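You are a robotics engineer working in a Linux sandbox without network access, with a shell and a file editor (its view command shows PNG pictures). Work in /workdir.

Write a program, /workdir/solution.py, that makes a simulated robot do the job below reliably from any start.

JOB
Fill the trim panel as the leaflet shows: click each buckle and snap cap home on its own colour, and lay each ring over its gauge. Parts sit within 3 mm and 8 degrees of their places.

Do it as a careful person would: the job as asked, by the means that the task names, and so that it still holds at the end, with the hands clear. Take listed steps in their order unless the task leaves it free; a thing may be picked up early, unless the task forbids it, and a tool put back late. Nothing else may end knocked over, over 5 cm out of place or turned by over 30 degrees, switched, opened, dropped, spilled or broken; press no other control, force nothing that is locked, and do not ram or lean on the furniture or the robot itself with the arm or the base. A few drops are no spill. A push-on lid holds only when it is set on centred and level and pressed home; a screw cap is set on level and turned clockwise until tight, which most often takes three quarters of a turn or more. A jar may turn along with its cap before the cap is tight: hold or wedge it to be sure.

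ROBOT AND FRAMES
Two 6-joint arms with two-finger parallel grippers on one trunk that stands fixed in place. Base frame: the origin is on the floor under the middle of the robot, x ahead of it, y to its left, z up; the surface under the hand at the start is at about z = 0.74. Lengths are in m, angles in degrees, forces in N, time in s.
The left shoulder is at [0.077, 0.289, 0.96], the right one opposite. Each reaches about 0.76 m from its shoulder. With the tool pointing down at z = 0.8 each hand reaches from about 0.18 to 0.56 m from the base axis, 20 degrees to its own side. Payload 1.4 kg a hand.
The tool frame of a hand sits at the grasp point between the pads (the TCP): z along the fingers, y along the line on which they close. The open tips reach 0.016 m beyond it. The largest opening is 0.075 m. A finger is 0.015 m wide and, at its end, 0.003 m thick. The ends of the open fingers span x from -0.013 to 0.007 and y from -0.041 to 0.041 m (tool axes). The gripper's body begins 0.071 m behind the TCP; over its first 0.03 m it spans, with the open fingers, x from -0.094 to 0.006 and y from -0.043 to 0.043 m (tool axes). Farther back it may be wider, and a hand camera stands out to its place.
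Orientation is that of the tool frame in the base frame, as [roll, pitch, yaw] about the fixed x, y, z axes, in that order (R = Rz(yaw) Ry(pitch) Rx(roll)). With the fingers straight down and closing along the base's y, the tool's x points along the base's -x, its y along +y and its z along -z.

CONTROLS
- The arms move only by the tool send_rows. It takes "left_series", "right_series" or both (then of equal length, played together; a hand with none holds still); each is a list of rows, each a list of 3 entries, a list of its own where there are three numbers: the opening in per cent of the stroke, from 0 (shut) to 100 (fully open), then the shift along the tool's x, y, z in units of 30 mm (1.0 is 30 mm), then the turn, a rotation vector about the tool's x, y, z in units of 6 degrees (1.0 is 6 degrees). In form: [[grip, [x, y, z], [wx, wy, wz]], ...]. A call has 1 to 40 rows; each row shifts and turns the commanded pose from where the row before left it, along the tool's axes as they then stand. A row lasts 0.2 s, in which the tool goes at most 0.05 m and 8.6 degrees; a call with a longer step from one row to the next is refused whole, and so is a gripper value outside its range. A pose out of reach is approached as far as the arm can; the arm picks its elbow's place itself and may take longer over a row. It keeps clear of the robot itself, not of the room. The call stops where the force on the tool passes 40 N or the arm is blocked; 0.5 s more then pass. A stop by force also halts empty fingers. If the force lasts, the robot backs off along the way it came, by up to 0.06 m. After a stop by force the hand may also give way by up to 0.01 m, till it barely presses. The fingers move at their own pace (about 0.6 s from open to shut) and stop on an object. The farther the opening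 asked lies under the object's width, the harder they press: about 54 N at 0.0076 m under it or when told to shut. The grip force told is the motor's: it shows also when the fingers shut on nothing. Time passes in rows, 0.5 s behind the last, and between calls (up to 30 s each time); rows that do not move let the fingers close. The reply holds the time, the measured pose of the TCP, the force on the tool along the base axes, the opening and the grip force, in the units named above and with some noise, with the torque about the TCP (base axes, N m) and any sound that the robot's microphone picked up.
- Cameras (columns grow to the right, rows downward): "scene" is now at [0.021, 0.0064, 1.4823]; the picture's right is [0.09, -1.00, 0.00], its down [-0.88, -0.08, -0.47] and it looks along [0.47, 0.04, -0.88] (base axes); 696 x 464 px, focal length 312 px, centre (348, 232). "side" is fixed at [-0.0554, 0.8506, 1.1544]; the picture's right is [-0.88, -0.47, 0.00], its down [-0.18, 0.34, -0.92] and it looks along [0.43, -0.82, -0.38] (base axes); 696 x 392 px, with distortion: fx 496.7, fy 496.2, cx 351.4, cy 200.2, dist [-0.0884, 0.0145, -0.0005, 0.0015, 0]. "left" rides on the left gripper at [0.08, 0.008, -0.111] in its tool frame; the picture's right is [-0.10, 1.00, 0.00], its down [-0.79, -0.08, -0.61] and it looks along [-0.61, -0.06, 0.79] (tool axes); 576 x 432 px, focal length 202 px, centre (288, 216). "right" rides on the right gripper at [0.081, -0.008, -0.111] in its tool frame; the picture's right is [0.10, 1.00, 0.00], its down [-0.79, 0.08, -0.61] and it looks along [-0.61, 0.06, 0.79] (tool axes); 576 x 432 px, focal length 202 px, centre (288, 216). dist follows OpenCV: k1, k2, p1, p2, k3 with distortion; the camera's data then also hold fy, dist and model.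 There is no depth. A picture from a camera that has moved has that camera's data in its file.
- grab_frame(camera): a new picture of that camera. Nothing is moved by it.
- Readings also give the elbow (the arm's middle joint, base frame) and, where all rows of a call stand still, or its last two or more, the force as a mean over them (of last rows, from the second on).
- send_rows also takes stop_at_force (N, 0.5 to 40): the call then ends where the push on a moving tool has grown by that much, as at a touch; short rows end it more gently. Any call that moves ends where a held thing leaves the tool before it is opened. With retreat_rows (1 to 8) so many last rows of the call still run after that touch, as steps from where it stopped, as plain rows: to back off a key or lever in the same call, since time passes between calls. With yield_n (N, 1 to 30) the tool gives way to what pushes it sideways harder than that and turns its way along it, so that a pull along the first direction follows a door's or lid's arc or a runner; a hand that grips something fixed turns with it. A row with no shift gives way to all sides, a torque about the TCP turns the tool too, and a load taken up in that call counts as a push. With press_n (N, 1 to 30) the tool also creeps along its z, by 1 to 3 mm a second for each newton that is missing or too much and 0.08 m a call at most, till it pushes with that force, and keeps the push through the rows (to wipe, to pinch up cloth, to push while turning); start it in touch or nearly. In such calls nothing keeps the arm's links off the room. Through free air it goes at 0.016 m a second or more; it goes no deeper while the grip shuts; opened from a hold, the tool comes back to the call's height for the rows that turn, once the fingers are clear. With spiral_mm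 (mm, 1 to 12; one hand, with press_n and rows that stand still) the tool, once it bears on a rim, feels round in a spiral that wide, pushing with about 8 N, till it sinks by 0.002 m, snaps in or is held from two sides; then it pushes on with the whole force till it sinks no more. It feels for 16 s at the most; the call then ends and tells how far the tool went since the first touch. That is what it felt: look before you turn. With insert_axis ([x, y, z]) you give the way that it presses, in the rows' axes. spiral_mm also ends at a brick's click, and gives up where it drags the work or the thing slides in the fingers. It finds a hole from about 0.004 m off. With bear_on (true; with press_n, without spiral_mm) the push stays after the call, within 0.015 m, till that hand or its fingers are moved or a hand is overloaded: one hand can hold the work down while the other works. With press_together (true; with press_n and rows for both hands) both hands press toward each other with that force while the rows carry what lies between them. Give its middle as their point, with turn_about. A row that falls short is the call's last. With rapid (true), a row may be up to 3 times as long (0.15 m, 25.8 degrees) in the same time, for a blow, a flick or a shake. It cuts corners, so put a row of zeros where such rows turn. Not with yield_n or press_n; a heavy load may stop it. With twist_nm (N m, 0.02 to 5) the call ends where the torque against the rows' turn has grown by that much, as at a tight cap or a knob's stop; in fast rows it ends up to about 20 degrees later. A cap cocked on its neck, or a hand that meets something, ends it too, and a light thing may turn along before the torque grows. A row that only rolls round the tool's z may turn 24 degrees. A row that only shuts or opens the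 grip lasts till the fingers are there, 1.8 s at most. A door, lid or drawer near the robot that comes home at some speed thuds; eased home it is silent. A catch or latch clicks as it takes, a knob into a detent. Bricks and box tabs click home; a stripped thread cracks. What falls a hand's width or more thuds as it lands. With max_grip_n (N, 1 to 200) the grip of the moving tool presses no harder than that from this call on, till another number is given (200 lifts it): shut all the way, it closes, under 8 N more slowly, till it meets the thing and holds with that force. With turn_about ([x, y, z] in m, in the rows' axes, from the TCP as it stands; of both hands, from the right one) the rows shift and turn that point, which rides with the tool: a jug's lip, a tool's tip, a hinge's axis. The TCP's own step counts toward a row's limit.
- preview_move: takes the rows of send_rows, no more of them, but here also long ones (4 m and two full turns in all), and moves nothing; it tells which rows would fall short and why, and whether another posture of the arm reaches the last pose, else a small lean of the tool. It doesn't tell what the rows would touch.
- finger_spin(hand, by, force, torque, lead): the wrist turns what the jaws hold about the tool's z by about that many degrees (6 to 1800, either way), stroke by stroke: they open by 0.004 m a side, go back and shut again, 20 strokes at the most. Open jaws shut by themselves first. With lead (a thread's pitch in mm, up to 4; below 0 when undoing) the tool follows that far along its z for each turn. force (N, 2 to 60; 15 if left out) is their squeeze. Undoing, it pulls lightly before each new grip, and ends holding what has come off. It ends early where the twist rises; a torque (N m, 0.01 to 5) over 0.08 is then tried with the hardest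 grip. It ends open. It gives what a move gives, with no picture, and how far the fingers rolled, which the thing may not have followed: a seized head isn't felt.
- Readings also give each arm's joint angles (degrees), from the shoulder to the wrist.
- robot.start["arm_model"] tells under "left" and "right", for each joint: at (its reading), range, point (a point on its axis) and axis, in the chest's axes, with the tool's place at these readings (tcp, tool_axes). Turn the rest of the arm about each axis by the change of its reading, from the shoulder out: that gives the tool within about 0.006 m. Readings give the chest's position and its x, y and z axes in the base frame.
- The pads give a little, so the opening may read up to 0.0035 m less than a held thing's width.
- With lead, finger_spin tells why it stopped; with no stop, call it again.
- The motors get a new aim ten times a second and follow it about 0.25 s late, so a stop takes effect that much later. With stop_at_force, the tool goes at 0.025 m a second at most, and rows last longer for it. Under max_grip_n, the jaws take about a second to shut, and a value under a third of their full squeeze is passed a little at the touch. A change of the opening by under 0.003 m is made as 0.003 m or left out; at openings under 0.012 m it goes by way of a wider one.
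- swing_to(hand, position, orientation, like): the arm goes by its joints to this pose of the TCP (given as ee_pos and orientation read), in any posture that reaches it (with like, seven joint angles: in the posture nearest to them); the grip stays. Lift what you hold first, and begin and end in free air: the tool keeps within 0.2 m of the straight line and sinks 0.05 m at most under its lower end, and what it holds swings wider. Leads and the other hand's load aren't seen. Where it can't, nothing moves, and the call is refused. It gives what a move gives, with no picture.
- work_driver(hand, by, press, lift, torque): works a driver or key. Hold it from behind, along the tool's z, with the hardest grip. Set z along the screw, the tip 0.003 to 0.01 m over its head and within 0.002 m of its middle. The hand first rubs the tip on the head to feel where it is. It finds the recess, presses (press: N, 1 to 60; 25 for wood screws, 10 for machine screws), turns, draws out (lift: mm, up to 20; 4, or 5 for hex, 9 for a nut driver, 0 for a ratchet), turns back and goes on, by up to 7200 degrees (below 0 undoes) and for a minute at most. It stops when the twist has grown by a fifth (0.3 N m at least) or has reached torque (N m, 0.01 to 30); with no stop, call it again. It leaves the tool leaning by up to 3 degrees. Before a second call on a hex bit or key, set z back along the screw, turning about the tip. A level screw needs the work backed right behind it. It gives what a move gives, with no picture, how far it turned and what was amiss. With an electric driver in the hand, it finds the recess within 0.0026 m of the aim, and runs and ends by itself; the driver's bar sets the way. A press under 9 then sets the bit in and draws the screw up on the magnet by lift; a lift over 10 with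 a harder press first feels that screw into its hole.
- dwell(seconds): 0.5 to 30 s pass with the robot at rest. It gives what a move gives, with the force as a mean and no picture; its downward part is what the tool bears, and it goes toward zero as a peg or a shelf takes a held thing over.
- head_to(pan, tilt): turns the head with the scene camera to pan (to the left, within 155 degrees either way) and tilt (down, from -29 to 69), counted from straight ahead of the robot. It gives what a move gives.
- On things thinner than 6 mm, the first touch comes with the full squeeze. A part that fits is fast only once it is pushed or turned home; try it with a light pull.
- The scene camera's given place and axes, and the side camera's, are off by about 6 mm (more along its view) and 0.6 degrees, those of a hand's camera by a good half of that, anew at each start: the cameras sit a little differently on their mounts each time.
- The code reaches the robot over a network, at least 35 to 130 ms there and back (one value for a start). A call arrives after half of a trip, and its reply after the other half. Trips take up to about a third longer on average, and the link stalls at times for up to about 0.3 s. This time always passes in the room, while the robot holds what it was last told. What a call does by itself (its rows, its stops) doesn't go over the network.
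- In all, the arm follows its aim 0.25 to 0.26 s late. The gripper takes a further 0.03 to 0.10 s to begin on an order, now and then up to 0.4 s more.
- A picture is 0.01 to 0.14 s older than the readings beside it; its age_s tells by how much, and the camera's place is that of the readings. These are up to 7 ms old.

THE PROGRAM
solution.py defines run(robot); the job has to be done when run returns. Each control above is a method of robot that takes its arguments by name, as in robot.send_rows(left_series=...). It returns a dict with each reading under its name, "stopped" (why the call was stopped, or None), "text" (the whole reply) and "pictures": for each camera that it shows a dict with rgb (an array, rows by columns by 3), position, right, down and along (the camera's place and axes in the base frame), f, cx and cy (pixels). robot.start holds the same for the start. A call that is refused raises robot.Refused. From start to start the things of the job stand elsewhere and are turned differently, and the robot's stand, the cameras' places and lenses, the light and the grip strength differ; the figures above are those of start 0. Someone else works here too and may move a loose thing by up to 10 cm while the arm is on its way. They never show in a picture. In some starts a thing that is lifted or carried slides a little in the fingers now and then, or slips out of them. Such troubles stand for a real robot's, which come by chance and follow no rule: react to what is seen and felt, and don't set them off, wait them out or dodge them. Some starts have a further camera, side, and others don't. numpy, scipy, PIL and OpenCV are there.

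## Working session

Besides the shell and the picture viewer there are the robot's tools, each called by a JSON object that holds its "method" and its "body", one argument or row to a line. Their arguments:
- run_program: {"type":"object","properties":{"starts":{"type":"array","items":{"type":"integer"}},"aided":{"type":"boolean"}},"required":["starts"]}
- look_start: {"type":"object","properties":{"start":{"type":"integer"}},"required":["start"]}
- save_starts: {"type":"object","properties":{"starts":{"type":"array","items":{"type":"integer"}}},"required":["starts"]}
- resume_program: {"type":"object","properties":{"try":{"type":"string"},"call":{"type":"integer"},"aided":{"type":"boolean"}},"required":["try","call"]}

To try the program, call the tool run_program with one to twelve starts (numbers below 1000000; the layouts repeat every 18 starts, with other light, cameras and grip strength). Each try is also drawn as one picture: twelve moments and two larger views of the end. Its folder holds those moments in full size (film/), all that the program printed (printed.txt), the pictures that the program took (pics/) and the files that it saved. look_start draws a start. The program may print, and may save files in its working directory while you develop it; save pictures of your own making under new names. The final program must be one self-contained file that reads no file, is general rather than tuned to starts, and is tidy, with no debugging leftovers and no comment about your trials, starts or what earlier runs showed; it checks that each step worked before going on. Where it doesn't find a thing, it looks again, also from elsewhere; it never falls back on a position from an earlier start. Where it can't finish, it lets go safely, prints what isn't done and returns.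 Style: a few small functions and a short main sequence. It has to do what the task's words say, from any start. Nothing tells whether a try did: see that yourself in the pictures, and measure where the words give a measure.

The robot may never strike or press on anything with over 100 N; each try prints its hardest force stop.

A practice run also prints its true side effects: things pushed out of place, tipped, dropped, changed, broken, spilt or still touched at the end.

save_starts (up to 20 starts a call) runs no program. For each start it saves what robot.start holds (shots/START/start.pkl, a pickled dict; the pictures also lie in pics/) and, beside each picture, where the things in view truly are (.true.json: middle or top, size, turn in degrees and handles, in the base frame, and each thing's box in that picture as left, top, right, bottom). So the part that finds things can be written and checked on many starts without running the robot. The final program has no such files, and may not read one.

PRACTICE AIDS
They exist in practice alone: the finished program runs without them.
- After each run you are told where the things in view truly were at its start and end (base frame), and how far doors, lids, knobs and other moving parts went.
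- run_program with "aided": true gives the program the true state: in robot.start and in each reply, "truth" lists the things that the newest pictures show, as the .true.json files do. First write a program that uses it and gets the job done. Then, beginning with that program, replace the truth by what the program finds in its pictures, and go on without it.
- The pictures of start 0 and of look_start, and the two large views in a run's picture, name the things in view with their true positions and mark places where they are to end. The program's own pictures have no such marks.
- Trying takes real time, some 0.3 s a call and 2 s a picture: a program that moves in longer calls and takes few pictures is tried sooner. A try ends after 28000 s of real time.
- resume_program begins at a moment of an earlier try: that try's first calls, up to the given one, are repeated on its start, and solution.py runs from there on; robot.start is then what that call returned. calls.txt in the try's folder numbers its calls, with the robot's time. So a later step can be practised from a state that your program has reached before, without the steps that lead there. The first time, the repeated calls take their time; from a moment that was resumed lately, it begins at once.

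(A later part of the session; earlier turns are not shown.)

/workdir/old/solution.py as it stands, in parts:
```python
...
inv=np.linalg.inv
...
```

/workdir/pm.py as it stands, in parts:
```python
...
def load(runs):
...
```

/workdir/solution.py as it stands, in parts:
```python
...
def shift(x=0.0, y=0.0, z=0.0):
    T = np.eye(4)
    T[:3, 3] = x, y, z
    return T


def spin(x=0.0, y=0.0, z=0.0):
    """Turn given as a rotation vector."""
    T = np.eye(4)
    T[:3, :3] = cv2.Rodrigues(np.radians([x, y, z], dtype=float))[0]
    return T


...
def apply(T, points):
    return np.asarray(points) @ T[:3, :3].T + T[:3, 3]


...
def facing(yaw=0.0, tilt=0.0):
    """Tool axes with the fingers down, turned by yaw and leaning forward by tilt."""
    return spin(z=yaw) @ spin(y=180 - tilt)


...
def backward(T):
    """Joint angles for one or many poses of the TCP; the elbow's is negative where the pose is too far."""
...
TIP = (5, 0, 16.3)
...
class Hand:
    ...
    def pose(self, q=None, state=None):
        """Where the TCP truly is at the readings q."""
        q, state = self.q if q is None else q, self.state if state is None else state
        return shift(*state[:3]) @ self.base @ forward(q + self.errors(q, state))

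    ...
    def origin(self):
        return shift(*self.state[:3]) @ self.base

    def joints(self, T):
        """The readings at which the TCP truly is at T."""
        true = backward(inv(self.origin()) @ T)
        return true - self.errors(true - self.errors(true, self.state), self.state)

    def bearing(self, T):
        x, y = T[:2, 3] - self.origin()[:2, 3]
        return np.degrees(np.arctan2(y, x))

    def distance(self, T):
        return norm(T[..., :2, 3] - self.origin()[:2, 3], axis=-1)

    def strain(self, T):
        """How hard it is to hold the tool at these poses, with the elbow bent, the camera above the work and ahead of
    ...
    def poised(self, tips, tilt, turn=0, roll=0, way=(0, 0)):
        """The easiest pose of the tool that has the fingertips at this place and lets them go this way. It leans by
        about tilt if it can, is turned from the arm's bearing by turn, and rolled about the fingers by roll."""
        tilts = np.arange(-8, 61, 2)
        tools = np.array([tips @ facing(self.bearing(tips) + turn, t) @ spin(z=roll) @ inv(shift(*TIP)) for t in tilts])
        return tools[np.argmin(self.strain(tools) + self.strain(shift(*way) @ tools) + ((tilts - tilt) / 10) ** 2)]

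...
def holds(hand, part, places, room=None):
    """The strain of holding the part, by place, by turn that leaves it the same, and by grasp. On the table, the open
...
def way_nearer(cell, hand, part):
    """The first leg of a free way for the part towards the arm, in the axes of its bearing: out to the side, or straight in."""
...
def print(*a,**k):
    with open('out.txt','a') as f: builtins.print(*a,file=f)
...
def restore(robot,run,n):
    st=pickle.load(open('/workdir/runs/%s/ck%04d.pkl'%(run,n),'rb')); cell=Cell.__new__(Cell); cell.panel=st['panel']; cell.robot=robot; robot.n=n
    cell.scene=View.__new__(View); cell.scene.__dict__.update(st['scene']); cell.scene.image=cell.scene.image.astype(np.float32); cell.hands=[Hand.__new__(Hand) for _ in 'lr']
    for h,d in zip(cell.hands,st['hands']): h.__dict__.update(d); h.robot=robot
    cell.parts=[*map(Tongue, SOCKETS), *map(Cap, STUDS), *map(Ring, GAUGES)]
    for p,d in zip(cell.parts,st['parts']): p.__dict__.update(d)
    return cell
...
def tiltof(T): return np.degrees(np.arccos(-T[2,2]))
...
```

```bash
cd /workdir && cat src/f_skills.py
```

```text
# ---------------------------------------------------------------- skills

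def loosely(part, mm, degrees, dz=0.5, tilt=0.3):
    """The doubt about a part that lies on a known level."""
    return doubt(mm, mm, dz, tilt, tilt, degrees if part.period > 15 else 0.01)


def locate(cell, part):
    """Find the part with the head camera, then from nearby with a hand's. Tells whether it was found.
    After misses it looks from other sides, and in the end a fainter likeness will do."""
    found = cell.candidates(cell.scene, part, TABLE, 2)
    part.pose = found[0][1] if found and len(part.mirages) < 3 else part.goal
    hand, (x, y) = min(cell.hands, key=lambda hand: hand.distance(part.pose)), part.pose[:2, 3]
    back = spin(z=hand.bearing(part.pose))[:2, 0] * max(min(50, x - hand.origin()[0, 3] - 240), hand.distance(part.pose) - 600)
    hand.opening = 75
    hand.hover(hand.poised(shift(*(x, y) - back, 50), 12, (0, 15, -15)[part.misses % 3]), 55)
    view, seen = cell.look(hand, part), []
    for score, T in cell.candidates(view, part, (x - 150, x + 150, y - 150, y + 150), 1.5)[:4]:
        pose, _, share = align(view, part.model, inv(view.pose) @ T, loosely(part, 4, 6, 2))
        if score + share / part.clarity > (1.12 if part.misses < 3 else 1.0):
            seen.append((score + share, level(view.pose @ pose, T[2, 3])))
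    hand.expect(loosely(part, 3, 3))
    pose = hand.sight(view, part.model, max(seen, key=lambda s: s[0])[1], 0.4 * part.clarity) if seen else None
    if pose is None:
        part.mirages, part.misses = [] if part.pose is part.goal else [*part.mirages, (x, y, 15)], part.misses + 1
    else:
        part.pose = pose
    if isinstance(part, Ring) and norm((part.pose - part.goal)[:2, 3]) < 20:
        seat_ring(cell, hand, part)
    return (pose is not None or part.ajar) and not part.done


def reach(cell, hand, part, tool):
    """Bring the tool over its place on the part, by sight, first from high up. Tells whether the part is still there."""
    hand.expect(loosely(part, 3, 4, 3, 5) if part.ajar else loosely(part, 3, 3))
    expected, top, enough = part.pose, part.pose[2, 3] + part.height, (0.4 if part.ajar else 0.48) * part.clarity
    part.ajar = False
    for count in range(4):
        if count < 2 and not hand.hover(part.pose @ tool, top + (45, 10)[count]):
            return False
        pose = hand.sight(cell.look(hand, part), part.model, expected, 0.7 * enough if count else enough)
        if pose is None:
            return False
        part.pose = pose
        if count and hand.steer(inv(tool), pose, 1.0, top + 2):
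            break
    return True


def close_on(hand, pose, tool):
    """Shut the fingers on a part at this pose; the tool was meant to be at this place on it."""
    hand.grip(0)
    astray = untwist(inv(tool) @ inv(pose) @ hand.pose())
    hand.held = hand.taken = twist(astray * (-1, 0, -1, 0, -1, 0)) @ inv(tool)
    hand.slips = [np.zeros(6)]


def pick(cell, hand, part, grasp):
    """Take the part. Tells whether it is in the hand."""
    touch = part.tip < 0 and part.pose[2, 3] < RAIL_Z - 1
    tool = shift(z=-part.tip * touch) @ grasp.tool
    hand.opening = min(75, grasp.width + 15 + 16 * hand.sweep(part.pose @ tool))
    if not reach(cell, hand, part, tool):
        return False
    hand.settle(inv(tool), part.pose, 1.0, 3 * touch)
    close_on(hand, part.pose, tool)
    if abs(hand.width - grasp.width + 1) > 3:
        let_go(hand)
    return hand.held is not None


def let_go(hand):
    if hand.held is not None:
        hand.relax()
        hand.grip(max(hand.width + 14, 35))
        hand.held = None
        hand.lift(CARRY_Z)


def way_nearer(cell, hand, part):
    """The first leg of a free way for the part towards the arm, in the axes of its bearing: out to the side, or straight in."""
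    pulls = np.concatenate([arc(length, 160, 200)[::9] for length in range(15, 120, 5)])
    asides = np.concatenate([arc(length, 95, 125)[::12] * (1, hand.outward) for length in range(30, 241, 30)])
    legs = np.array([(aside, pull) for aside in [(0, 0), *asides] for pull in pulls])
    shares = np.clip(np.linspace((0, -1), (2, 1), 29), 0, 1)
    lines = part.pose[:2, 3] + shares @ legs @ spin(z=hand.bearing(part.pose))[:2, :2].T
    room, lengths = cell.room(part, lines), norm(legs, axis=2)
    tight = np.maximum(0, np.minimum(room[:, :1], part.radius + 8) - room).max(1)
    far = np.maximum(norm(lines[:, -1] - hand.origin()[:2, 3], axis=1), 645)
    aside, pull = legs[np.argmin(far + 3 * tight + 0.04 * lengths.sum(1) + 10 * (lengths[:, 0] > 0))]
    return aside * min(1, 100 / norm(aside)) if aside.any() else pull


def drag(cell, hand, part):
    """Move a part that lies too far for a grasp with the shut fingertips: on its side the hand reaches farther."""
    x, y = way_nearer(cell, hand, part)
    pull = abs(x) > abs(y)
    turn = np.degrees(np.arctan(y / x if pull else -x / y))
    axes = spin(z=hand.bearing(part.pose) + turn)
    behind = (part.outline @ (inv(axes) @ part.pose)[1, :2] * -hand.outward).max() + part.wire / 2 + 5
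    start, way = ((part.hook, 6 * hand.outward), (-1, 0, 0)) if pull else ((5, -behind * hand.outward), (0, hand.outward, 0))
    tips, hand.opening = shift(*part.pose[:3, 3] + apply(axes, (*start, part.height - 1))), 0
    if reach(cell, hand, part, inv(part.pose) @ hand.poised(tips, 42, turn, 90 * hand.outward)):
        hand.lower(part.pose[2, 3] + 3)
        hand.slide(shift(*apply(axes, way) * (np.hypot(x, y) + 5)) @ hand.pose(), (0, 0, -0.5))
    hand.lift(CARRY_Z)


def put_down(cell, hand, part, rest=None):
    """Set the part on the table: at this rest, or else at the easiest one."""
    if rest is None:
        rests, cramped = cell.rests(part)
        rests = rests[:, None] @ part.alike
        cost = hand.strain(rests @ inv(hand.held)) + cramped[:, None] + norm(rests - hand.pose(), axis=(2, 3)) / 100
        rest = rests[np.unravel_index(cost.argmin(), cost.shape)]
    for _ in range(2):
        if hand.holding() and hand.hover(rest @ inv(hand.taken), TABLE_Z + 16):
            hand.steer(hand.held, rest, 2.5, TABLE_Z + 8)
            hand.lower(TABLE_Z - 5)
            break
    let_go(hand)


def inspect_hold(cell, hand, part):
    """See how the part sits in the fingers now. One odd view is outvoted by the two before it."""
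    view, slack = cell.look(hand, part), doubt(2, 0.7, 1, 1, part.lean / 3.5, 3 if part.period > 15 else 0.01)
    pose, _, share = align(view, part.held_model, inv(hand.mount()) @ hand.taken, slack)
    if share > 0.5 * part.clarity:
        hand.slips.append(untwist(inv(hand.taken) @ hand.mount() @ pose))
    hand.held = hand.taken @ twist(np.median(hand.slips[-3:], axis=0))


def off_goal(hand, goal):
    return untwist(inv(goal) @ hand.pose() @ hand.held)


def line_up(cell, hand, part, entry, tolerance):
    """Carry the part over its entry and line it up, by sight, first from high up. Tells whether it is there, and level."""
    for count in range(6):
        tool = entry @ inv(hand.taken @ level(inv(hand.taken) @ hand.held, 0))
        z = hand.height(hand.joints(tool)) + 10
        if count < 2 and not hand.hover(tool, z + (35, 0)[count]):
            return False
        inspect_hold(cell, hand, part)
        if not hand.holding() or (count and norm(off_goal(hand, entry)[3:5]) > part.lean):
            return False
        if count and hand.steer(hand.held, entry, tolerance, z - 4):
            break
    return True


def in_socket(hand, goal):
    return all(abs(off_goal(hand, goal)[:3] + (10, 0, 0)) < (15, 6, 6))


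def click_buckle(cell, hand, part, goal):
    """Slide the tongue in, swaying and with its prongs raised, and push it home. Tells whether it stays in its socket."""
    if not in_socket(hand, goal):
        if not line_up(cell, hand, part, goal @ part.entry, 0.6):
            return False
        hand.settle(hand.held, goal @ part.entry, 0.6)
    for push in (1.2, 2.0):
        if off_goal(hand, goal)[0] < -7:
            hand.slide(goal @ shift(x=-6) @ spin(y=-1.1) @ inv(hand.held), (push, 0, -0.5), 2.2)
    if all(abs(off_goal(hand, goal)[:3] + (3, 0, 0)) < (6, 3.5, 3)):
        hand.press((1, 0, -0.08), (17, 22, 25, 30, 35))
    for pull in (0.5, 2, 5):
        if not hand.clicked and in_socket(hand, goal):
            hand.slide(goal @ shift(x=-33) @ inv(hand.held), (-pull, 0, 0), pull / 2)
    return hand.clicked or in_socket(hand, goal)


def snap_cap(cell, hand, part, goal):
    """Set the cap on its stud and push it home. If the fingertips come to a stop first, take it higher up."""
    if not line_up(cell, hand, part, goal @ part.entry, 0.4):
        return False
    hand.lower(goal[2, 3] + part.tip - 2)
    if off_goal(hand, goal)[2] > 3.3:
        hand.rub(2, 2)
    pose = hand.pose() @ hand.held
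    if off_goal(hand, goal)[2] < 3.3 and not hand.press((0, 0, -1), (11, 16, 22)):
        hand.grip(hand.width + 10)
        if not hand.clicked:
            hand.rise(goal[2, 3] + part.tip + 0.5)
            close_on(hand, pose, inv(hand.taken))
            hand.press((0, 0, -1), (16, 22, 28))
    return hand.clicked


def lay_ring(cell, hand, part, goal):
    """Lower the ring over its gauge till the fingertips are on the panel."""
    if not line_up(cell, hand, part, goal @ part.entry, 0.4):
        return False
    hand.lower(-3)
    if hand.height() > 1.5:
        hand.rub(1.5, 2)
    return hand.height() < 7.5 and norm(off_goal(hand, goal)[:2]) < 7


def ring_pose(view, part):
    """How a ring lies at its gauge: at its goal if it is flat round it, else caught on its top. None if it doesn't show."""
    gauge, fits = inv(view.pose) @ part.goal, []
    for seat in [np.eye(4), *part.perches]:
        slack = loosely(part, 1.2, 4, 0.4, 1.5) if seat[2, 3] else loosely(part, 1, 2.8, 0.4, 0.5)
        score, (pose, _, share) = refine(view, part.laid_model, gauge @ seat, gauge @ seat, inv(slack))
        fits.append((score + 0.35 * sharpness(view, part.laid_model, pose), share, view.pose @ pose if seat[2, 3] else part.goal))
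    red, green, _ = sample(view.image, view.pixels(apply(gauge, part.gauge_top))[None])[0].T
    _, share, pose = max(fits[int(np.mean(red > 1.22 * green + 3) < 0.96):], key=lambda fit: fit[0])
    return pose if share > 0.45 else None


def nudge(cell, hand, part):
    """With the shut fingertips inside a ring that is caught on top of its gauge, push its raised side off."""
    off = (part.pose - part.goal)[:2, 3]
    tips = part.goal @ shift(*off / 2, GAUGE_Z)
    way = -off / 2 - off / norm(off) * ((part.outline @ spin(z=heading(part.pose))[:2, :2].T @ -off).max() / norm(off) - 1)
    tool, hand.opening = hand.poised(tips, 15, way=way), 0
    if hand.hover(tool, 20):
        cell.look(hand, part)
        hand.steer(inv(tool) @ tips, tips, 1.0, 15)
        hand.lower(GAUGE_Z + 0.5)
        hand.slide(shift(*way) @ tool, (0, 0, 0))
    hand.lift(CARRY_Z)
    hand.grip(75)


def seat_ring(cell, hand, part):
    """Look whether the ring lies flat round its gauge, and nudge it till it does."""
    for count in range(6):
        hand.lift(65)
        pose = ring_pose(cell.look(hand, part), part)
        part.done, part.ajar = pose is part.goal, pose is not None and pose is not part.goal
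        if not part.ajar:
            return
        part.pose = level(pose, 0)
        if count < 5:
            nudge(cell, hand, part)


# ---------------------------------------------------------------- the job

FITTING = {Tongue: click_buckle, Cap: snap_cap, Ring: lay_ring}


def fit(cell, hand, part, goal):
    """Put the held part in its place and let go of it there."""
    hand.clicked = False
    for _ in range(3):
        if hand.holding() and FITTING[type(part)](cell, hand, part, goal):
            part.pose = level(hand.pose() @ hand.held, 0)
            let_go(hand)
            part.done, part.ajar = hand.clicked, not hand.clicked
    if isinstance(part, Ring) and not hand.holding():
        let_go(hand)
        seat_ring(cell, hand, part)


def advance(cell, part):
    """Bring the part one move nearer to its place, and leave the hand empty."""
    move = plan(cell, part)
    hand = move.hand
    cell.park(but=hand)
    if move.start is None:
        return drag(cell, hand, part)
    part.pose = move.start
    if not pick(cell, hand, part, move.grasp):
        part.misses += 1
    elif move.final:
        fit(cell, hand, part, move.end)
    if hand.held is not None:
        put_down(cell, hand, part, None if move.final else move.end)


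def work_on(cell, part, tries):
    for number in range(tries):
        if not part.done and cell.survey(number // 2) and (part.ajar or locate(cell, part)):
            advance(cell, part)


def run(robot):
    cell = Cell(robot)
    if cell.survey():
        for hand in cell.hands:
            cell.calibrate(hand)
        for kind in (Tongue, Cap, Ring):
            for tries in (6, 10):
                for part in cell.parts:
                    if isinstance(part, kind):
                        work_on(cell, part, tries)
    cell.park()
    missing = [part.name for part in cell.parts if not part.done]
    print("Not done: " + ", ".join(missing) if missing else "All parts are in their places.")
```

```bash
cd /workdir && cat src/c_vision.py; cat xl.py; cat x17.py x17a.py; cat mk.sh
```

```text
# ---------------------------------------------------------------- seeing

def sample(image, uv, quality=cv2.INTER_CUBIC):
    return cv2.remap(image, uv.astype(np.float32), None, quality, borderMode=cv2.BORDER_REPLICATE)


def camera_pose(picture):
    u, _, v = np.linalg.svd(np.array([picture["right"], picture["down"], picture["along"]]).T)
    T = shift(*1000 * np.array(picture["position"]))
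    T[:3, :3] = u @ v
    return T


class View:
    """A picture, balanced on the table's green, with its camera's pose and the pixels that don't count."""

    def __init__(self, picture, pose):
        image = picture["rgb"].astype(np.float32)
        r, g, b = np.moveaxis(image, -1, 0)
        table = (g > 1.1 * r) & (g > 1.04 * b) & (g > 70) & (b > 0.9 * r)
        self.gain = PAINT["table"] / (np.median(image[table], axis=0) if table.mean() > 0.01 else 1.3 * PAINT["table"])
        self.image = image * self.gain
        self.f, self.centre, self.pose = picture["f"], np.array([picture["cx"], picture["cy"]]) - 0.5, pose
        self.hidden = np.pad(np.zeros(np.subtract(g.shape, 8), np.uint8), 4, constant_values=1)

    def pixels(self, points):
        return self.f * points[..., :2] / np.maximum(points[..., 2:], 5) + self.centre

    def hide(self, points, margin=2):
        """Leave out what lies behind these points of the camera's frame."""
        hull = cv2.convexHull(np.round(self.pixels(points.reshape(-1, 3))).astype(np.int32))
        cv2.fillConvexPoly(self.hidden, hull, 1)
        cv2.polylines(self.hidden, [hull], True, 1, 2 * margin)

    def shows(self, uv):
        return sample(self.hidden, uv, cv2.INTER_NEAREST) == 0


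def silhouette(view, model, T):
    """For a model at T before the camera: its edge points, their pixels, and the outward normals in the picture."""
    places, along, outward, _ = model
    seen = apply(T, places)
    across = np.cross(seen[:, 0], along @ T[:3, :3].T)
    across *= np.where((across * (outward @ T[:3, :3].T)).sum(1) > 0, 1, -1)[:, None]
    points = places[np.arange(len(seen)), np.einsum("nkj,nj->nk", seen, across).argmax(1)]
    return points, view.pixels(apply(T, points)), across[:, :2] / norm(across[:, :2], axis=1, keepdims=True)


def contrast(view, model):
    """For each edge, the mix of colours that rises from its outside to its inside. Shade on the table is left out."""
    inside, outside = np.minimum(model[3], 255 * view.gain).transpose(1, 0, 2)
    green = PAINT["table"] / norm(PAINT["table"])
    on_table = (model[3][:, 1] == PAINT["table"]).all(1, keepdims=True)
    step = inside - outside - on_table * np.outer((inside - outside) @ green, green)
    size = norm(step, axis=1, keepdims=True) + 1
    return step / size * np.clip(35 / size, 1, 2.5)


def rise(change, colour_step):
    """How strongly a change of colour speaks for an edge; a change of another kind than expected counts less."""
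    return np.maximum((change * colour_step).sum(-1), 0.3 * norm(change, axis=-1))


def find_edges(view, uv, normal, colour_step, span):
    """How far along its normal each edge shows, within span pixels, and how much to trust it."""
    reach = np.arange(-span - 0.5, span + 0.51, 0.25)
    line = uv[:, None] + normal[:, None] * reach[:, None]
    colours = sum(sample(view.image, line + k * normal[:, None, ::-1] * (-1, 1)) for k in (-1, 0, 1)) / 3
    slope = rise(cv2.GaussianBlur(colours[:, :-4] - colours[:, 4:], (7, 1), 1.3), colour_step[:, None])
    before, peak, after, reach = slope[:, :-2], slope[:, 1:-1], slope[:, 2:], reach[3:-3]
    worth = np.where((peak >= before) & (peak >= after), peak, 0) * np.exp(-0.5 * (reach / span) ** 2)
    best = np.arange(len(uv)), worth.argmax(1)
    offset = reach[best[1]] + 0.125 * (before - after)[best] / np.minimum((before + after - 2 * peak)[best], -1e-3)
    visible = view.shows(line[:, [0, len(reach) // 2, -1]]).all(1)
    return offset, np.clip((worth[best] - 3) / 12, 0, 1) * visible, visible


def sharpness(view, model, T):
    """How clearly the edges of a model at T before the camera show, from -0.5 to 1."""
    _, uv, normal = silhouette(view, model, T)
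    inside, outside = sample(view.image, np.array([uv - normal, uv + normal]))
    return np.clip(((inside - outside) * contrast(view, model)).sum(1) / 30, -0.5, 1).mean()


def hunt(view, model, T, cov):
    """Rough poses: of many drawn round T, a few different ones whose edges show best."""
    soft, draw = cv2.GaussianBlur(view.image, (0, 0), 1.5), np.random.default_rng(0)
    points, _, normal = silhouette(view, model, T)
    step, root, best = contrast(view, model), np.linalg.cholesky(cov + 1e-6 * np.eye(6)), np.zeros((1, 6))
    for spread, count in ((1.3, 1500), (0.35, 800), (0.12, 400)):
        drawn = np.vstack([best, best[draw.integers(len(best), size=count)] + spread * draw.normal(size=(count, 6))])
        moves = (drawn @ root.T)[:, None]
        uv = view.pixels(apply(T, points + moves[..., :3] + np.cross(np.radians(moves[..., 3:]), points)))
        change = sample(soft, uv - 1.5 * normal, cv2.INTER_LINEAR) - sample(soft, uv + 1.5 * normal, cv2.INTER_LINEAR)
        score = ((np.minimum(rise(change, step), 15) + np.clip((change * step).sum(-1), -5, 5)) * view.shows(uv)).sum(1)
        score, chosen = score - 2 * (drawn ** 2).sum(1), []
        for _ in range(4):
            chosen.append(score.argmax())
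            score[abs(uv - uv[chosen[-1]]).mean((1, 2)) < 2] = -1e6
        best = drawn[chosen]
    return [T @ twist(root @ d) for d in best]


def refine(view, model, pose, T, prior):
    """Draw the pose onto the nearest edges, holding it near T with the weight prior."""
    for span in (4, 4, 3, 2.5, 2, 2):
        points, uv, normal = silhouette(view, model, pose)
        offset, trust, visible = find_edges(view, uv, normal, contrast(view, model), span)
        seen = apply(pose, points)
        depth = np.maximum(seen[:, 2:], 5)
        slope = view.f / depth * np.c_[normal, -(normal * seen[:, :2] / depth).sum(1)] @ pose[:3, :3]
        J, astray, move = np.c_[slope, np.radians(np.cross(points, slope))], untwist(inv(T) @ pose), np.zeros(6)
        for _ in range(4):
            weight = trust / (1 + ((offset - J @ move) / (span / 4)) ** 2) / 0.6 ** 2
            told = J.T @ (J * weight[:, None])
            move = solve(told + prior, J.T @ (weight * offset) - prior @ astray)
        pose = pose @ twist(move)
    agree = (abs(offset - J @ move) < 0.8) & (trust > 0.1)
    share = agree.sum() / max(visible.sum(), 0.25 * len(uv))
    return share - 0.004 * astray @ prior @ astray, (pose, told, share)


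def align(view, model, T, cov):
    """Lay a model, expected at T before the camera, on the picture's edges. cov is the doubt about T in its own axes.
    Gives the pose, what the picture tells about it (as inverse covariance) and the share of edges that agree."""
    prior = inv(cov + 1e-6 * np.eye(6))
    fits = [refine(view, model, T, T, prior)]
    if fits[0][0] < 0.85:
        fits += [refine(view, model, pose, T, prior) for pose in hunt(view, model, T, cov)]
    return max(fits, key=lambda fit: fit[0])[1]


class Map:
    """A view laid flat on a level plane, with the rows along x and the columns along y."""

    def __init__(self, view, region, z, step):
        self.step, white = step, 255 * view.gain
        self.x, self.y = np.meshgrid(np.arange(*region[:2], step), np.arange(*region[2:], step), indexing="ij")
        uv = view.pixels(apply(inv(view.pose), np.dstack([self.x, self.y, np.full(self.x.shape, z)])))
        self.shown, self.image = view.shows(uv), sample(view.image, uv)
        tones, near = tone(self.image), dict.fromkeys(SHADES, 0)
        for name, colour in LOOKS:
            near[name] += 1 / (((tones - tone(np.minimum(colour, white))[:, None, None]) ** 2).sum(0) + 0.003) ** 2
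        total = sum(near.values())
        self.like = {name: (n / total * self.shown).astype(np.float32) for name, n in near.items()}

    def ridges(self, paint):
        """How much thin wires of this paint stand out, from -1 to 1."""
        level = self.image @ np.float32(dict(gold=(0.5, 0.5, -1), silver=(0.3, 0, 0.7), black=(-0.6, -0.3, -0.6))[paint])
        return np.tanh((level - cv2.GaussianBlur(level, (0, 0), 7 / self.step)) / 45) * self.shown

    def stencil(self, lines, yaw, solid=True):
        """How much of each pixel these shapes cover, and weights for a window round them."""
        size = int((max(norm(line, axis=1).max() for line in lines) + 12) / self.step)
        shape = np.zeros((8 * size + 4, 8 * size + 4), np.uint8)
        corners = [np.round(4 * (line @ spin(z=yaw)[:2, :2].T / self.step + size) + 1.5)[:, ::-1].astype(np.int32)
                   for line in lines]
        cv2.fillPoly(shape, corners, 1) if solid else cv2.polylines(shape, corners, True, 1, int(18 / self.step))
        window = cv2.distanceTransform(1 - shape, cv2.DIST_L2, 3) * self.step / 4 < 11
        shape, window = (cv2.resize(mask.astype(np.float32), None, fx=0.25, fy=0.25, interpolation=cv2.INTER_AREA)
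                         for mask in (shape, window))
        return cv2.GaussianBlur(shape, (0, 0), 1.2 / self.step), window / window.sum()

    def peaks(self, scores, yaws, count):
        """The highest of these scores, well apart, each with its level pose."""
        best, found = np.max(scores, axis=0), []
        for _ in range(count):
            at = np.unravel_index(best.argmax(), best.shape)
            yaw = yaws[np.argmax([score[at] for score in scores])]
            found.append((best[at], shift(self.x[at], self.y[at]) @ spin(z=yaw)))
            best[np.hypot(self.x - self.x[at], self.y - self.y[at]) < 20] = -1
        return found

    def matches(self, part, avoid, on_panel):
        """The places on the panel, or off it, that look most like the part, apart from the places to avoid."""
        allowed = self.shown & ((depth_in_panel(self.x, self.y) > -3) == on_panel)
        for x, y, reach in avoid:
            allowed &= np.hypot(self.x - x, self.y - y) > reach
        ground = self.like["table"] + self.like["tray"] + self.like["panel"] * on_panel + ~self.shown
        solid, yaws = not isinstance(part, Ring), np.arange(0, part.period - 5, 10.0)
        clue = self.like[part.paint] if solid else self.ridges(part.paint)
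        setting = np.minimum(cv2.GaussianBlur(ground, (0, 0), 20 / self.step) + 0.5, 1 - 0.3 * on_panel) * allowed
        return self.peaks([correlation(clue, *self.stencil([part.outline, *part.holes], yaw, solid)) * setting for yaw in yaws],
                          yaws, 2)


def correlation(image, shape, window):
    shape = shape - (shape * window).sum()
    spread = cv2.filter2D(image ** 2, -1, window) - cv2.filter2D(image, -1, window) ** 2
    return cv2.filter2D(image, -1, shape * window) / np.sqrt((spread + 0.05) * (shape ** 2 * window).sum())


def tone(rgb):
    """Colour as two hues and a brightness that counts less, as shade changes it."""
    r, g, b = np.moveaxis(np.log(np.maximum(rgb, 0) + 20), -1, 0)
    return np.stack([r - g, (r + g) / 2 - b, (r + g + b) / 7])


def doubt(*spreads):
    return np.diag(np.square(spreads, dtype=float))


def carried(cov, T):
    """The doubt about a pose A, as the doubt about A @ T."""
    J = derivative(lambda x: twist(x) @ T, np.zeros(6))
    return J @ cov @ J.T


def find_panel(picture):
    """The panel's pose in the robot's frame from a picture of the head camera, or None."""
    view = View(picture, camera_pose(picture))
    flat = Map(view, (200, 900, -500, 500), 754, 2.5)
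    gauges, yaws = [GAUGE_LINES[s] + (0, y) for s, (_, y) in GAUGES.items()], np.arange(-40, 41, 2.0)
    scores = [correlation(flat.like["orange"], *flat.stencil(gauges, yaw)) for yaw in yaws]
    row = flat.peaks(scores, yaws, 1)[0][1]
    rough = inv(view.pose) @ row @ shift(-77.5, 0, 740 - TABLE_Z)
    cov = carried(doubt(6, 6, 10, 0.6, 0.6, 0.6), rough) + doubt(3, 3, 1, 0.1, 0.1, 1)
    pose, _, share = align(view, PANEL, rough, cov)
    return view.pose @ pose if share > 0.4 else None



import pickle,time,copy,os
np.set_printoptions(precision=1,suppress=True,linewidth=200)
LOG=[]; MOVES=[]; CELL=[None]
import builtins
def print(*a,**k):
    with open('out.txt','a') as f: builtins.print(*a,file=f)
if not os.environ.get('XL_FILE') and os.getcwd()=='/workdir': print=builtins.print
def note(*a): print('   ',*[('%.2f'%x if isinstance(x,float) else x) for x in a])
_look=Hand.look; _send=Hand.send; _learn=Hand.learn
TC='blue red white green black yellow'.split(); CC='yellow green red black blue'.split()
def look(self,tag=None):
    pic={}
    grab=self.robot.grab_frame
    class R:
        def grab_frame(s,**k): r=grab(**k); pic.update(r['pictures'][k['camera']]); pic['truth']=r.get('truth'); return r
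    robot=self.robot; self.robot=R(); v=_look(self); self.robot=robot
    LOG.append(dict(pic=pic,side=self.side,q=v.q,pose=v.pose,mount=self.mount(),width=self.width,tag=tag,state=self.state,cov=self.cov,base=self.base,given=self.given_mount,aim=self.aim,qr=self.q,held=self.held,play=self.play,fits=[],aligns=[],call=robot.n))
    v.log=LOG[-1]; return v
def send(self,aims,*a,**k):
    q0=self.q; r=_send(self,aims,*a,**k); MOVES.append(dict(side=self.side,aim=np.array(aims[-1]),q0=q0,q=self.q,n=len(aims),reply={k:v for k,v in self.reply.items() if k not in('pictures','truth')},pose=self.pose(),nlog=len(LOG),call=self.robot.n))
    if not r: note('STOPPED',self.robot.n,self.reply['stopped'][:110])
    if 'out of reach' in self.reply['text']: note('SHORT',self.robot.n,[l for l in self.reply['text'].split('\n') if 'out of reach' in l][0][55:150])
    h=self.reply.get('heard')
    if h and 'snap' not in str(h): note('HEARD',h)
    return r
def learn(self,view,model,*a,**k):
    b=self.pose(); share=_learn(self,view,model,*a,**k); view.log['fits'].append((model is PANEL,None,share,untwist(inv(b)@self.pose()))); view.log['pose']=view.pose; view.log['state1']=self.state; return share
Hand.look=look; Hand.send=send; Hand.learn=learn
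_align=align
def align(view,model,T,cov,*a,**k):
    r=_align(view,model,T,cov,*a,**k)
    if hasattr(view,'log') and model is not PANEL: view.log['aligns'].append((T,cov,r[0],r[2]))
    return r
def force(h): return np.array(h.reply.get(h.side+'_mean force',h.reply[h.side+'_wrist_force']))
class Counting:
    def __init__(s,robot): s.r=robot; s.start=robot.start; s.Refused=robot.Refused; s.n=0
    def __getattr__(s,k):
        f=getattr(s.r,k)
        def call(**a): s.n+=1; return f(**a)
        return call
def checkpoint(cell,label,**more):
    r=cell.robot; sc=cell.scene
    hands=[{**h.__dict__,'robot':None,'reply':{k:v for k,v in h.reply.items() if k!='pictures'}} for h in cell.hands]
    st=dict(panel=cell.panel,scene={**sc.__dict__,'image':sc.image.astype(np.float16)},hands=hands,parts=[dict(pose=p.pose,done=p.done,ajar=p.ajar,mirages=p.mirages) for p in cell.parts],more=more)
    pickle.dump(st,open('ck%04d.pkl'%r.n,'wb'))
def restore(robot,run,n):
    st=pickle.load(open('/workdir/runs/%s/ck%04d.pkl'%(run,n),'rb')); cell=Cell.__new__(Cell); cell.panel=st['panel']; cell.robot=robot; robot.n=n
    cell.scene=View.__new__(View); cell.scene.__dict__.update(st['scene']); cell.scene.image=cell.scene.image.astype(np.float32); cell.hands=[Hand.__new__(Hand) for _ in 'lr']
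    for h,d in zip(cell.hands,st['hands']): h.__dict__.update(d); h.robot=robot
    cell.parts=[*map(Tongue, SOCKETS), *map(Cap, STUDS), *map(Ring, GAUGES)]
    for p,d in zip(cell.parts,st['parts']): p.__dict__.update(d)
    return cell
def shares(n0): return ' '.join('%d:%s/%s'%(i,'%d'%(100*LOG[i]['fits'][0][2]) if LOG[i]['fits'] else '',','.join('%d'%(100*a[3]) for a in LOG[i]['aligns'])) for i in range(n0,len(LOG)))
def flat(T): return np.r_[T[:3,3],heading(T)]
def tiltof(T): return np.degrees(np.arccos(-T[2,2]))
def truth(cell,part,P):
    ts=[t for t in (LOG[-1]['pic']['truth'] or []) if part.name.split()[1][:3] in t['name']]
    if not ts: return ''
    t=min(ts,key=lambda x:norm(1000*np.array(x['centre'])[:2]-(cell.panel@P)[:2,3])); return 'T%s y%s t%s'%([round(1000*c) for c in t['centre']],t['yaw'],t['tilt'])
def wrap(name,after,before=None):
    f=globals()[name]
    def g(*a,**k):
        n0=len(LOG); b=before(*a) if before else None; r=f(*a,**k); after(r,n0,b,*a); return r
    globals()[name]=g
_cand=Cell.candidates; SCORES=[]
def cand(self,*a): r=_cand(self,*a); SCORES.append('/'.join('%d'%(100*s) for s,_ in r[:3])); return r
Cell.candidates=cand
def _b(cell,part): CELL[0]=cell; checkpoint(cell,part.name); print('==',part.name,'call',cell.robot.n)
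def _b2(cell,part):
    if part.ajar: _b(cell,part); note('AJAR')
wrap('locate',lambda r,n0,b,cell,part: note('locate',r,flat(part.pose) if part.pose is not None else None,shares(n0),*SCORES[-2:]),_b)
wrap('plan',lambda m,n0,b,cell,part: note('plan',m.hand.side,'cost %.0f tilt %.0f'%(m.cost,tiltof(m.grasp.tool)),'DRAG' if m.start is None else 'final' if m.final else flat(m.end)),_b2)
wrap('pick',lambda r,n0,b,cell,hand,part,grasp: note('pick',r,'w %.1f/%.1f'%(hand.width,grasp.width),untwist(grasp.tool@hand.held) if r else '',shares(n0)))
wrap('line_up',lambda r,n0,b,cell,hand,part,goal,tol: note('lined',r,'w %.1f'%hand.width,'slip',untwist(inv(hand.taken)@hand.held),'q2 %.0f'%hand.q[2],'aim',untwist(inv(goal)@hand.pose(hand.raised(hand.q,hand.height(hand.landing(hand.held,goal))))@hand.held),shares(n0),truth(cell,part,goal)),lambda cell,hand,*a:hand.held)
GOAL=[None]
_fit=fit
def fit(cell,hand,part,goal):
    GOAL[0]=goal; _fit(cell,hand,part,goal); GOAL[0]=None
def offs(h): return (off_goal(h,GOAL[0]),'tip %.1f'%h.height()) if GOAL[0] is not None and h.held is not None else ()
def mwrap(name):
    f=getattr(Hand,name)
    def g(h,*a):
        r=f(h,*a)
        if offs(h): note(name,*offs(h))
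        return r
    setattr(Hand,name,g)
for _n in ('lower','slide','rub'): mwrap(_n)
wrap('ring_pose',lambda r,n0,b,view,part: (LOG[-1].update(tag=('home',part.name)),note('home',r is part.goal,None if r is None else untwist(inv(part.goal)@r),len(LOG)-1,truth(CELL[0],part,part.goal))))
wrap('nudge',lambda r,n0,b,cell,hand,part: note('nudged',*[apply(m['pose'],TIP)-part.goal[:3,3] for m in MOVES[-4:-2]]))
wrap('drag',lambda r,n0,b,cell,hand,part: note('dragged from',flat(part.pose),shares(n0),*[apply(m['pose'],TIP) for m in MOVES[-3:-1]]))
wrap('put_down',lambda r,n0,b,cell,hand,part,*a: note('put',flat(hand.pose())))
_press=Hand.press
def press(self,*a):
    n=self.robot.n; r=_press(self,*a); note('press',r,self.robot.n-n,*offs(self)); return r
Hand.press=press
_run=run
def logged(f,robot):
    robot=Counting(robot)
    try: f(robot)
    finally: pickle.dump((None,LOG,MOVES),open('log.pkl','wb'))
def run(robot):
    logged(_run,robot); builtins.print(open('out.txt').read().split('\n')[-2])
def restore_call(robot,run,n):
    cks=sorted(int(f[2:6]) for f in os.listdir('/workdir/runs/'+run) if f.startswith('ck')); cell=restore(robot,run,max(c for c in cks if c<=n)); robot.n=n
    _,L,M=pickle.load(open('/workdir/runs/%s/log.pkl'%run,'rb'))
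    for h in cell.hands:
        ms=[m for m in M if m['call']<=n and m['side']==h.side]; ls=[l for l in L if l['call']<=n and l['side']==h.side]
        l=ls[-1]; h.state,h.cov,h.play,h.aim=l['state'],l['cov'],l['play'],ms[-1]['aim']; h.read(ms[-1]['reply'])
        if l['held'] is not None and h.width<60 and l is [x for x in L if x['call']<=n][-1]: h.held=h.taken=l['mount']@l['aligns'][-1][2]; h.slips=[np.zeros(6)]; h.opening=0; h.adrift=False
    return cell

def job(robot):
    cell=restore(robot,RUN,N); part=cell.parts[K]
    work_on(cell,part,8); cell.park()
    builtins.print('\n'.join(' '.join(l.split())[:170] for l in open('out.txt') if not l.startswith('==')))
def run(robot): logged(job,robot)
RUN,N,K='039_start99',820,11
#!/bin/sh
cd /workdir; cat src/*.py xl.py "$@" > solution.py; python -c "import solution"
```

```bash
cd /workdir && ls runs | tail -30; cat runs/046_start99/out.txt | head -80; ls runs/046_start99 | head -30
```

```text
037_start62
037_start63
037_start67
037_start69
037_start70
038_start72
038_start73
038_start78
038_start80
038_start85
038_start88
039_start100
039_start101
039_start90
039_start91
039_start92
039_start93
039_start94
039_start95
039_start96
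039_start97
039_start98
039_start99
040_start101
041_start101
042_start101
043_start92
044_start99
045_start99
046_start99
== white cap call 822
    locate True [160.3 -68.2  -8.    0. ] 0:94/100,42,39,35,100 82/36/34 79/26/26
    plan right cost 1260 tilt 50 DRAG
    dragged from [160.3 -68.2  -8.    0. ]  [ 35.4 -88.4  62.3]
== white cap call 830
    locate True [160.5 -68.3  -8.   -0. ] 1:95/100,50,35,100 82/35/34 77/24/23
    plan right cost 1263 tilt 50 DRAG
    dragged from [160.  -67.2  -8.    0. ] 2:26/100 3:23/100 4:18/100 5:19/96 [161.8 -53.4  -6.2] [ 172.  -146.1   -6.7]
== white cap call 858
    locate True [ 169.4 -155.5   -8.     0. ] 6:95/100,45,46,39,92 82/35/34 81/36/21
    plan right cost 1210 tilt 50 DRAG
    dragged from [ 169.4 -155.5   -8.     0. ]  [-442.5 -407.1  154.7] [  44.9 -160.6   62.7]
== white cap call 866
    locate True [ 168.7 -155.7   -8.     0. ] 7:96/100,75,53,35,100 83/34/34 79/33/20
    plan right cost 1190 tilt 50 DRAG
    dragged from [ 168.7 -155.7   -8.     0. ]  [-442.1 -407.6  156.9] [  49.7 -160.7   61.5]
== white cap call 873
    locate True [ 169.3 -155.8   -8.     0. ] 8:95/100,86,53,35,100 81/38/35 81/35/21
    plan right cost 1203 tilt 50 DRAG
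    dragged from [ 169.3 -155.8   -8.     0. ]  [-440.3 -411.1  156.3] [  49.2 -159.2   62.3]
== white cap call 880
    locate True [ 169.4 -155.5   -8.     0. ] 9:96/100,69,53,39,100 82/39/33 81/31/20
    plan right cost 1204 tilt 50 DRAG
    dragged from [ 169.4 -155.5   -8.     0. ]  [-441.  -409.2  151.6] [  46.3 -159.7   59.5]
== white cap call 888
    locate True [ 168.9 -155.7   -8.    -0. ] 10:95/100,66,46,32,100 82/38/33 79/46/25
    plan right cost 1189 tilt 50 DRAG
    dragged from [ 168.9 -155.7   -8.    -0. ]  [-440.4 -410.8  155.7] [  48.4 -160.6   60. ]
== white cap call 896
    locate True [ 169.2 -155.5   -8.     0. ] 11:96/100,42,57,39,100 83/37/34 78/34/27
    plan right cost 1196 tilt 50 DRAG
    dragged from [ 169.2 -155.5   -8.     0. ]  [-440.6 -406.7  154.5] [  48.8 -160.8   63.8]
calls.txt
ck0822.pkl
ck0830.pkl
ck0858.pkl
ck0866.pkl
ck0873.pkl
ck0880.pkl
ck0888.pkl
ck0896.pkl
film
film.png
log.pkl
out.txt
pics
printed.txt
solution.py
```

```bash
cd /workdir && ./mk.sh && cat > dg.py <<'EOF'
import sys
from solution import *
class R: n=0
def terms(hand,T):
    q=backward(inv(hand.origin())@T); camera=T@hand.given_mount[:,3]; front=T[0]@(-94,0,-71,1)
    ahead,elbow=camera@inv(hand.origin())[0],q[2]-hand.state[5]
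    return 'q',q,'cam z %.0f ahead %.0f front %.0f elbow %.0f strain %.0f'%(camera[2],ahead,front,elbow,hand.strain(T))
for n in (822,830,858,866):
    cell=restore(R(),'046_start99',n); part=cell.parts[11]; hand=cell.hands[1]
    part.pose={822:shift(160.3,-68.2,-8),830:shift(160.5,-68.3,-8)}.get(n,shift(169.4,-155.5,-8))
    x,y=way_nearer(cell,hand,part); print(n,x,y,'dist',hand.distance(part.pose),'bearing',hand.bearing(part.pose), hand.origin()[:3,3])
    pull = abs(x) > abs(y)
    turn = np.degrees(np.arctan(y / x if pull else -x / y))
    axes = spin(z=hand.bearing(part.pose) + turn)
    behind = (part.outline @ (inv(axes) @ part.pose)[1, :2] * -hand.outward).max() + part.wire / 2 + 5
    start, way = ((part.hook, 6 * hand.outward), (-1, 0, 0)) if pull else ((5, -behind * hand.outward), (0, hand.outward, 0))
    tips = shift(*part.pose[:3, 3] + apply(axes, (*start, part.height - 1)))
    print(' turn',turn)
    T=hand.poised(tips, 42, turn, 90 * hand.outward); print(' tilt',tiltof(T),*terms(hand,T), hand.joints(T))
    for t in (30,40,50,60,70):
        T=tips @ facing(hand.bearing(tips) + turn, t) @ spin(z=90*hand.outward) @ inv(shift(*TIP)); print('   ',t,*terms(hand,T))
EOF
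python dg.py
```

```text
822 -25.881904510252085 -96.59258262890684 dist 724.6575348981307 bearing 10.559269513821517 [-552.1 -201.   214.4]
 turn -15.000000000000002
 tilt 60.00000000000001 q [ 20.2 108.7 -19.6  33.1  20.2 -77.8] cam z 72 ahead 607 front 97 elbow -18 strain 776 [ 20.4 107.9 -18.5  35.6  21.3 -76.3]
    30 q [ 17.8 121.7 -66.9  97.   10.4 -71.5] cam z 116 ahead 656 front 129 elbow -66 strain 2633
    40 q [ 18.7 117.3 -52.9  77.7  13.9 -72.8] cam z 104 ahead 637 front 116 elbow -52 strain 1964
    50 q [ 19.5 113.1 -37.4  56.6  17.3 -74.9] cam z 89 ahead 621 front 106 elbow -36 strain 1338
    60 q [ 20.2 108.7 -19.6  33.1  20.2 -77.8] cam z 72 ahead 607 front 97 elbow -18 strain 776
    70 q [ 20.7  98.6  10.9   2.2  22.5 -81.3] cam z 52 ahead 596 front 90 elbow 12 strain 187
830 -8.715574274765823 -99.61946980917455 dist 724.838925949455 bearing 10.55149328723498 [-552.1 -201.   214.4]
 turn -5.000000000000003
 tilt 60.00000000000001 q [ 18.   87.8  24.3   8.4   9.7 -84.4] cam z 72 ahead 618 front 77 elbow 26 strain 9 [ 18.2  87.   25.4  10.9  10.8 -83.1]
    30 q [ 16.8 118.7 -60.8  92.4   5.  -81.3] cam z 116 ahead 668 front 109 elbow -59 strain 2327
    40 q [ 17.2 113.1 -43.9  71.2   6.7 -82. ] cam z 104 ahead 649 front 97 elbow -42 strain 1585
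    50 q [ 17.6 105.7 -21.3  46.2   8.3 -83. ] cam z 89 ahead 632 front 86 elbow -20 strain 823
    60 q [ 18.   87.8  24.3   8.4   9.7 -84.4] cam z 72 ahead 618 front 77 elbow 26 strain 9
    70 q [ 18.2  88.5  33.1 -11.2  10.7 -86. ] cam z 52 ahead 608 front 71 elbow 34 strain 5
858 -38.03564355666294 -81.5677008332985 dist 722.8994694029673 bearing 3.617495815789559 [-552.1 -201.1  214.3]
 turn -24.999999999999993
 tilt 60.00000000000001 q [ 14.9 117.4 -39.1  46.9  30.  -70.5] cam z 72 ahead 604 front 143 elbow -38 strain 1403 [ 15.2 116.7 -38.   49.5  31.2 -69.1]
    30 q [ 11.7 124.5 -73.  102.4  15.4 -61.5] cam z 116 ahead 651 front 173 elbow -72 strain 2963
    40 q [ 12.9 121.2 -61.6  85.3  20.6 -63.3] cam z 104 ahead 633 front 162 elbow -60 strain 2371
    50 q [ 14.  118.7 -49.9  66.6  25.6 -66.3] cam z 89 ahead 617 front 151 elbow -48 strain 1836
    60 q [ 14.9 117.4 -39.1  46.9  30.  -70.5] cam z 72 ahead 604 front 143 elbow -38 strain 1403
    70 q [ 15.7 118.6 -32.   27.6  33.6 -76. ] cam z 52 ahead 594 front 137 elbow -31 strain 1152
866 -38.03564355666294 -81.5677008332985 dist 722.7966857225051 bearing 3.6218789503226114 [-552.  -201.2  214.3]
 turn -24.999999999999993
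 tilt 60.00000000000001 q [ 14.9 117.4 -39.   46.9  30.  -70.5] cam z 72 ahead 604 front 143 elbow -38 strain 1401 [ 15.2 116.7 -37.9  49.4  31.2 -69.3]
    30 q [ 11.7 124.5 -72.9 102.4  15.4 -61.5] cam z 116 ahead 651 front 173 elbow -72 strain 2962
    40 q [ 12.9 121.2 -61.5  85.2  20.6 -63.3] cam z 104 ahead 633 front 162 elbow -60 strain 2370
    50 q [ 14.  118.7 -49.8  66.6  25.6 -66.3] cam z 89 ahead 617 front 151 elbow -48 strain 1834
    60 q [ 14.9 117.4 -39.   46.9  30.  -70.5] cam z 72 ahead 604 front 143 elbow -38 strain 1401
    70 q [ 15.7 118.6 -31.9  27.6  33.6 -76. ] cam z 52 ahead 594 front 137 elbow -31 strain 1150
```

```bash
cd /workdir && cat > dg2.py <<'EOF'
from solution import *
class R: n=0
cell=restore(R(),'046_start99',858); part=cell.parts[11]; hand=cell.hands[1]
o=hand.origin()[:2,3]
for d in range(640,741,10):
    P=shift(o[0]+d*np.cos(-0.2),o[1]+d*np.sin(-0.2),-8)
    take=holds(hand,part,P[None])[0]; k=take.min(0).argmin()
    out=[]
    for turn in (-35,-25,-15,-10,-5,0,10):
        tips=P@shift(z=9); T=hand.poised(tips,42,turn,-90); out.append('%d:%.0f/%.0f'%(turn,tiltof(T),hand.strain(T)))
    print(d,'take %.0f tilt %.0f'%(take.min(),tiltof(part.grasps[k].tool)),*out)
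EOF
python dg2.py; python - <<'EOF'
import pickle
s=pickle.load(open('/workdir/shots/0/start.pkl','rb'))
for j in s['arm_model']['right']['joints'] if 'joints' in s['arm_model']['right'] else s['arm_model']['right']: print(j)
EOF
```

```text
640 take 3 tilt 46 -35:58/4 -25:50/2 -15:44/1 -10:42/1 -5:42/1 0:42/2 10:42/2
650 take 3 tilt 48 -35:60/5 -25:52/2 -15:48/2 -10:46/1 -5:44/1 0:42/2 10:42/2
660 take 4 tilt 48 -35:60/8 -25:56/3 -15:50/2 -10:48/2 -5:46/1 0:44/2 10:42/2
670 take 5 tilt 48 -35:60/161 -25:58/4 -15:52/2 -10:50/2 -5:48/2 0:48/2 10:46/2
680 take 8 tilt 48 -35:60/721 -25:60/5 -15:56/2 -10:54/2 -5:52/2 0:50/2 10:48/2
690 take 46 tilt 48 -35:60/1027 -25:60/9 -15:58/3 -10:56/2 -5:54/2 0:52/2 10:50/2
700 take 216 tilt 50 -35:60/1282 -25:60/187 -15:60/4 -10:58/3 -5:56/2 0:56/2 10:54/2
710 take 811 tilt 50 -35:60/1514 -25:60/767 -15:60/6 -10:60/4 -5:60/3 0:58/2 10:56/2
720 take 1110 tilt 50 -35:60/1732 -25:60/1067 -15:60/35 -10:60/6 -5:60/4 0:60/3 10:58/3
730 take 1367 tilt 50 -35:60/1940 -25:60/1320 -15:60/649 -10:60/40 -5:60/7 0:60/5 10:60/4
740 take 1602 tilt 50 -35:60/2142 -25:60/1552 -15:60/981 -10:60/672 -5:60/172 0:60/15 10:60/6
at
range
point
axis
slides
tcp
tool_axes
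```

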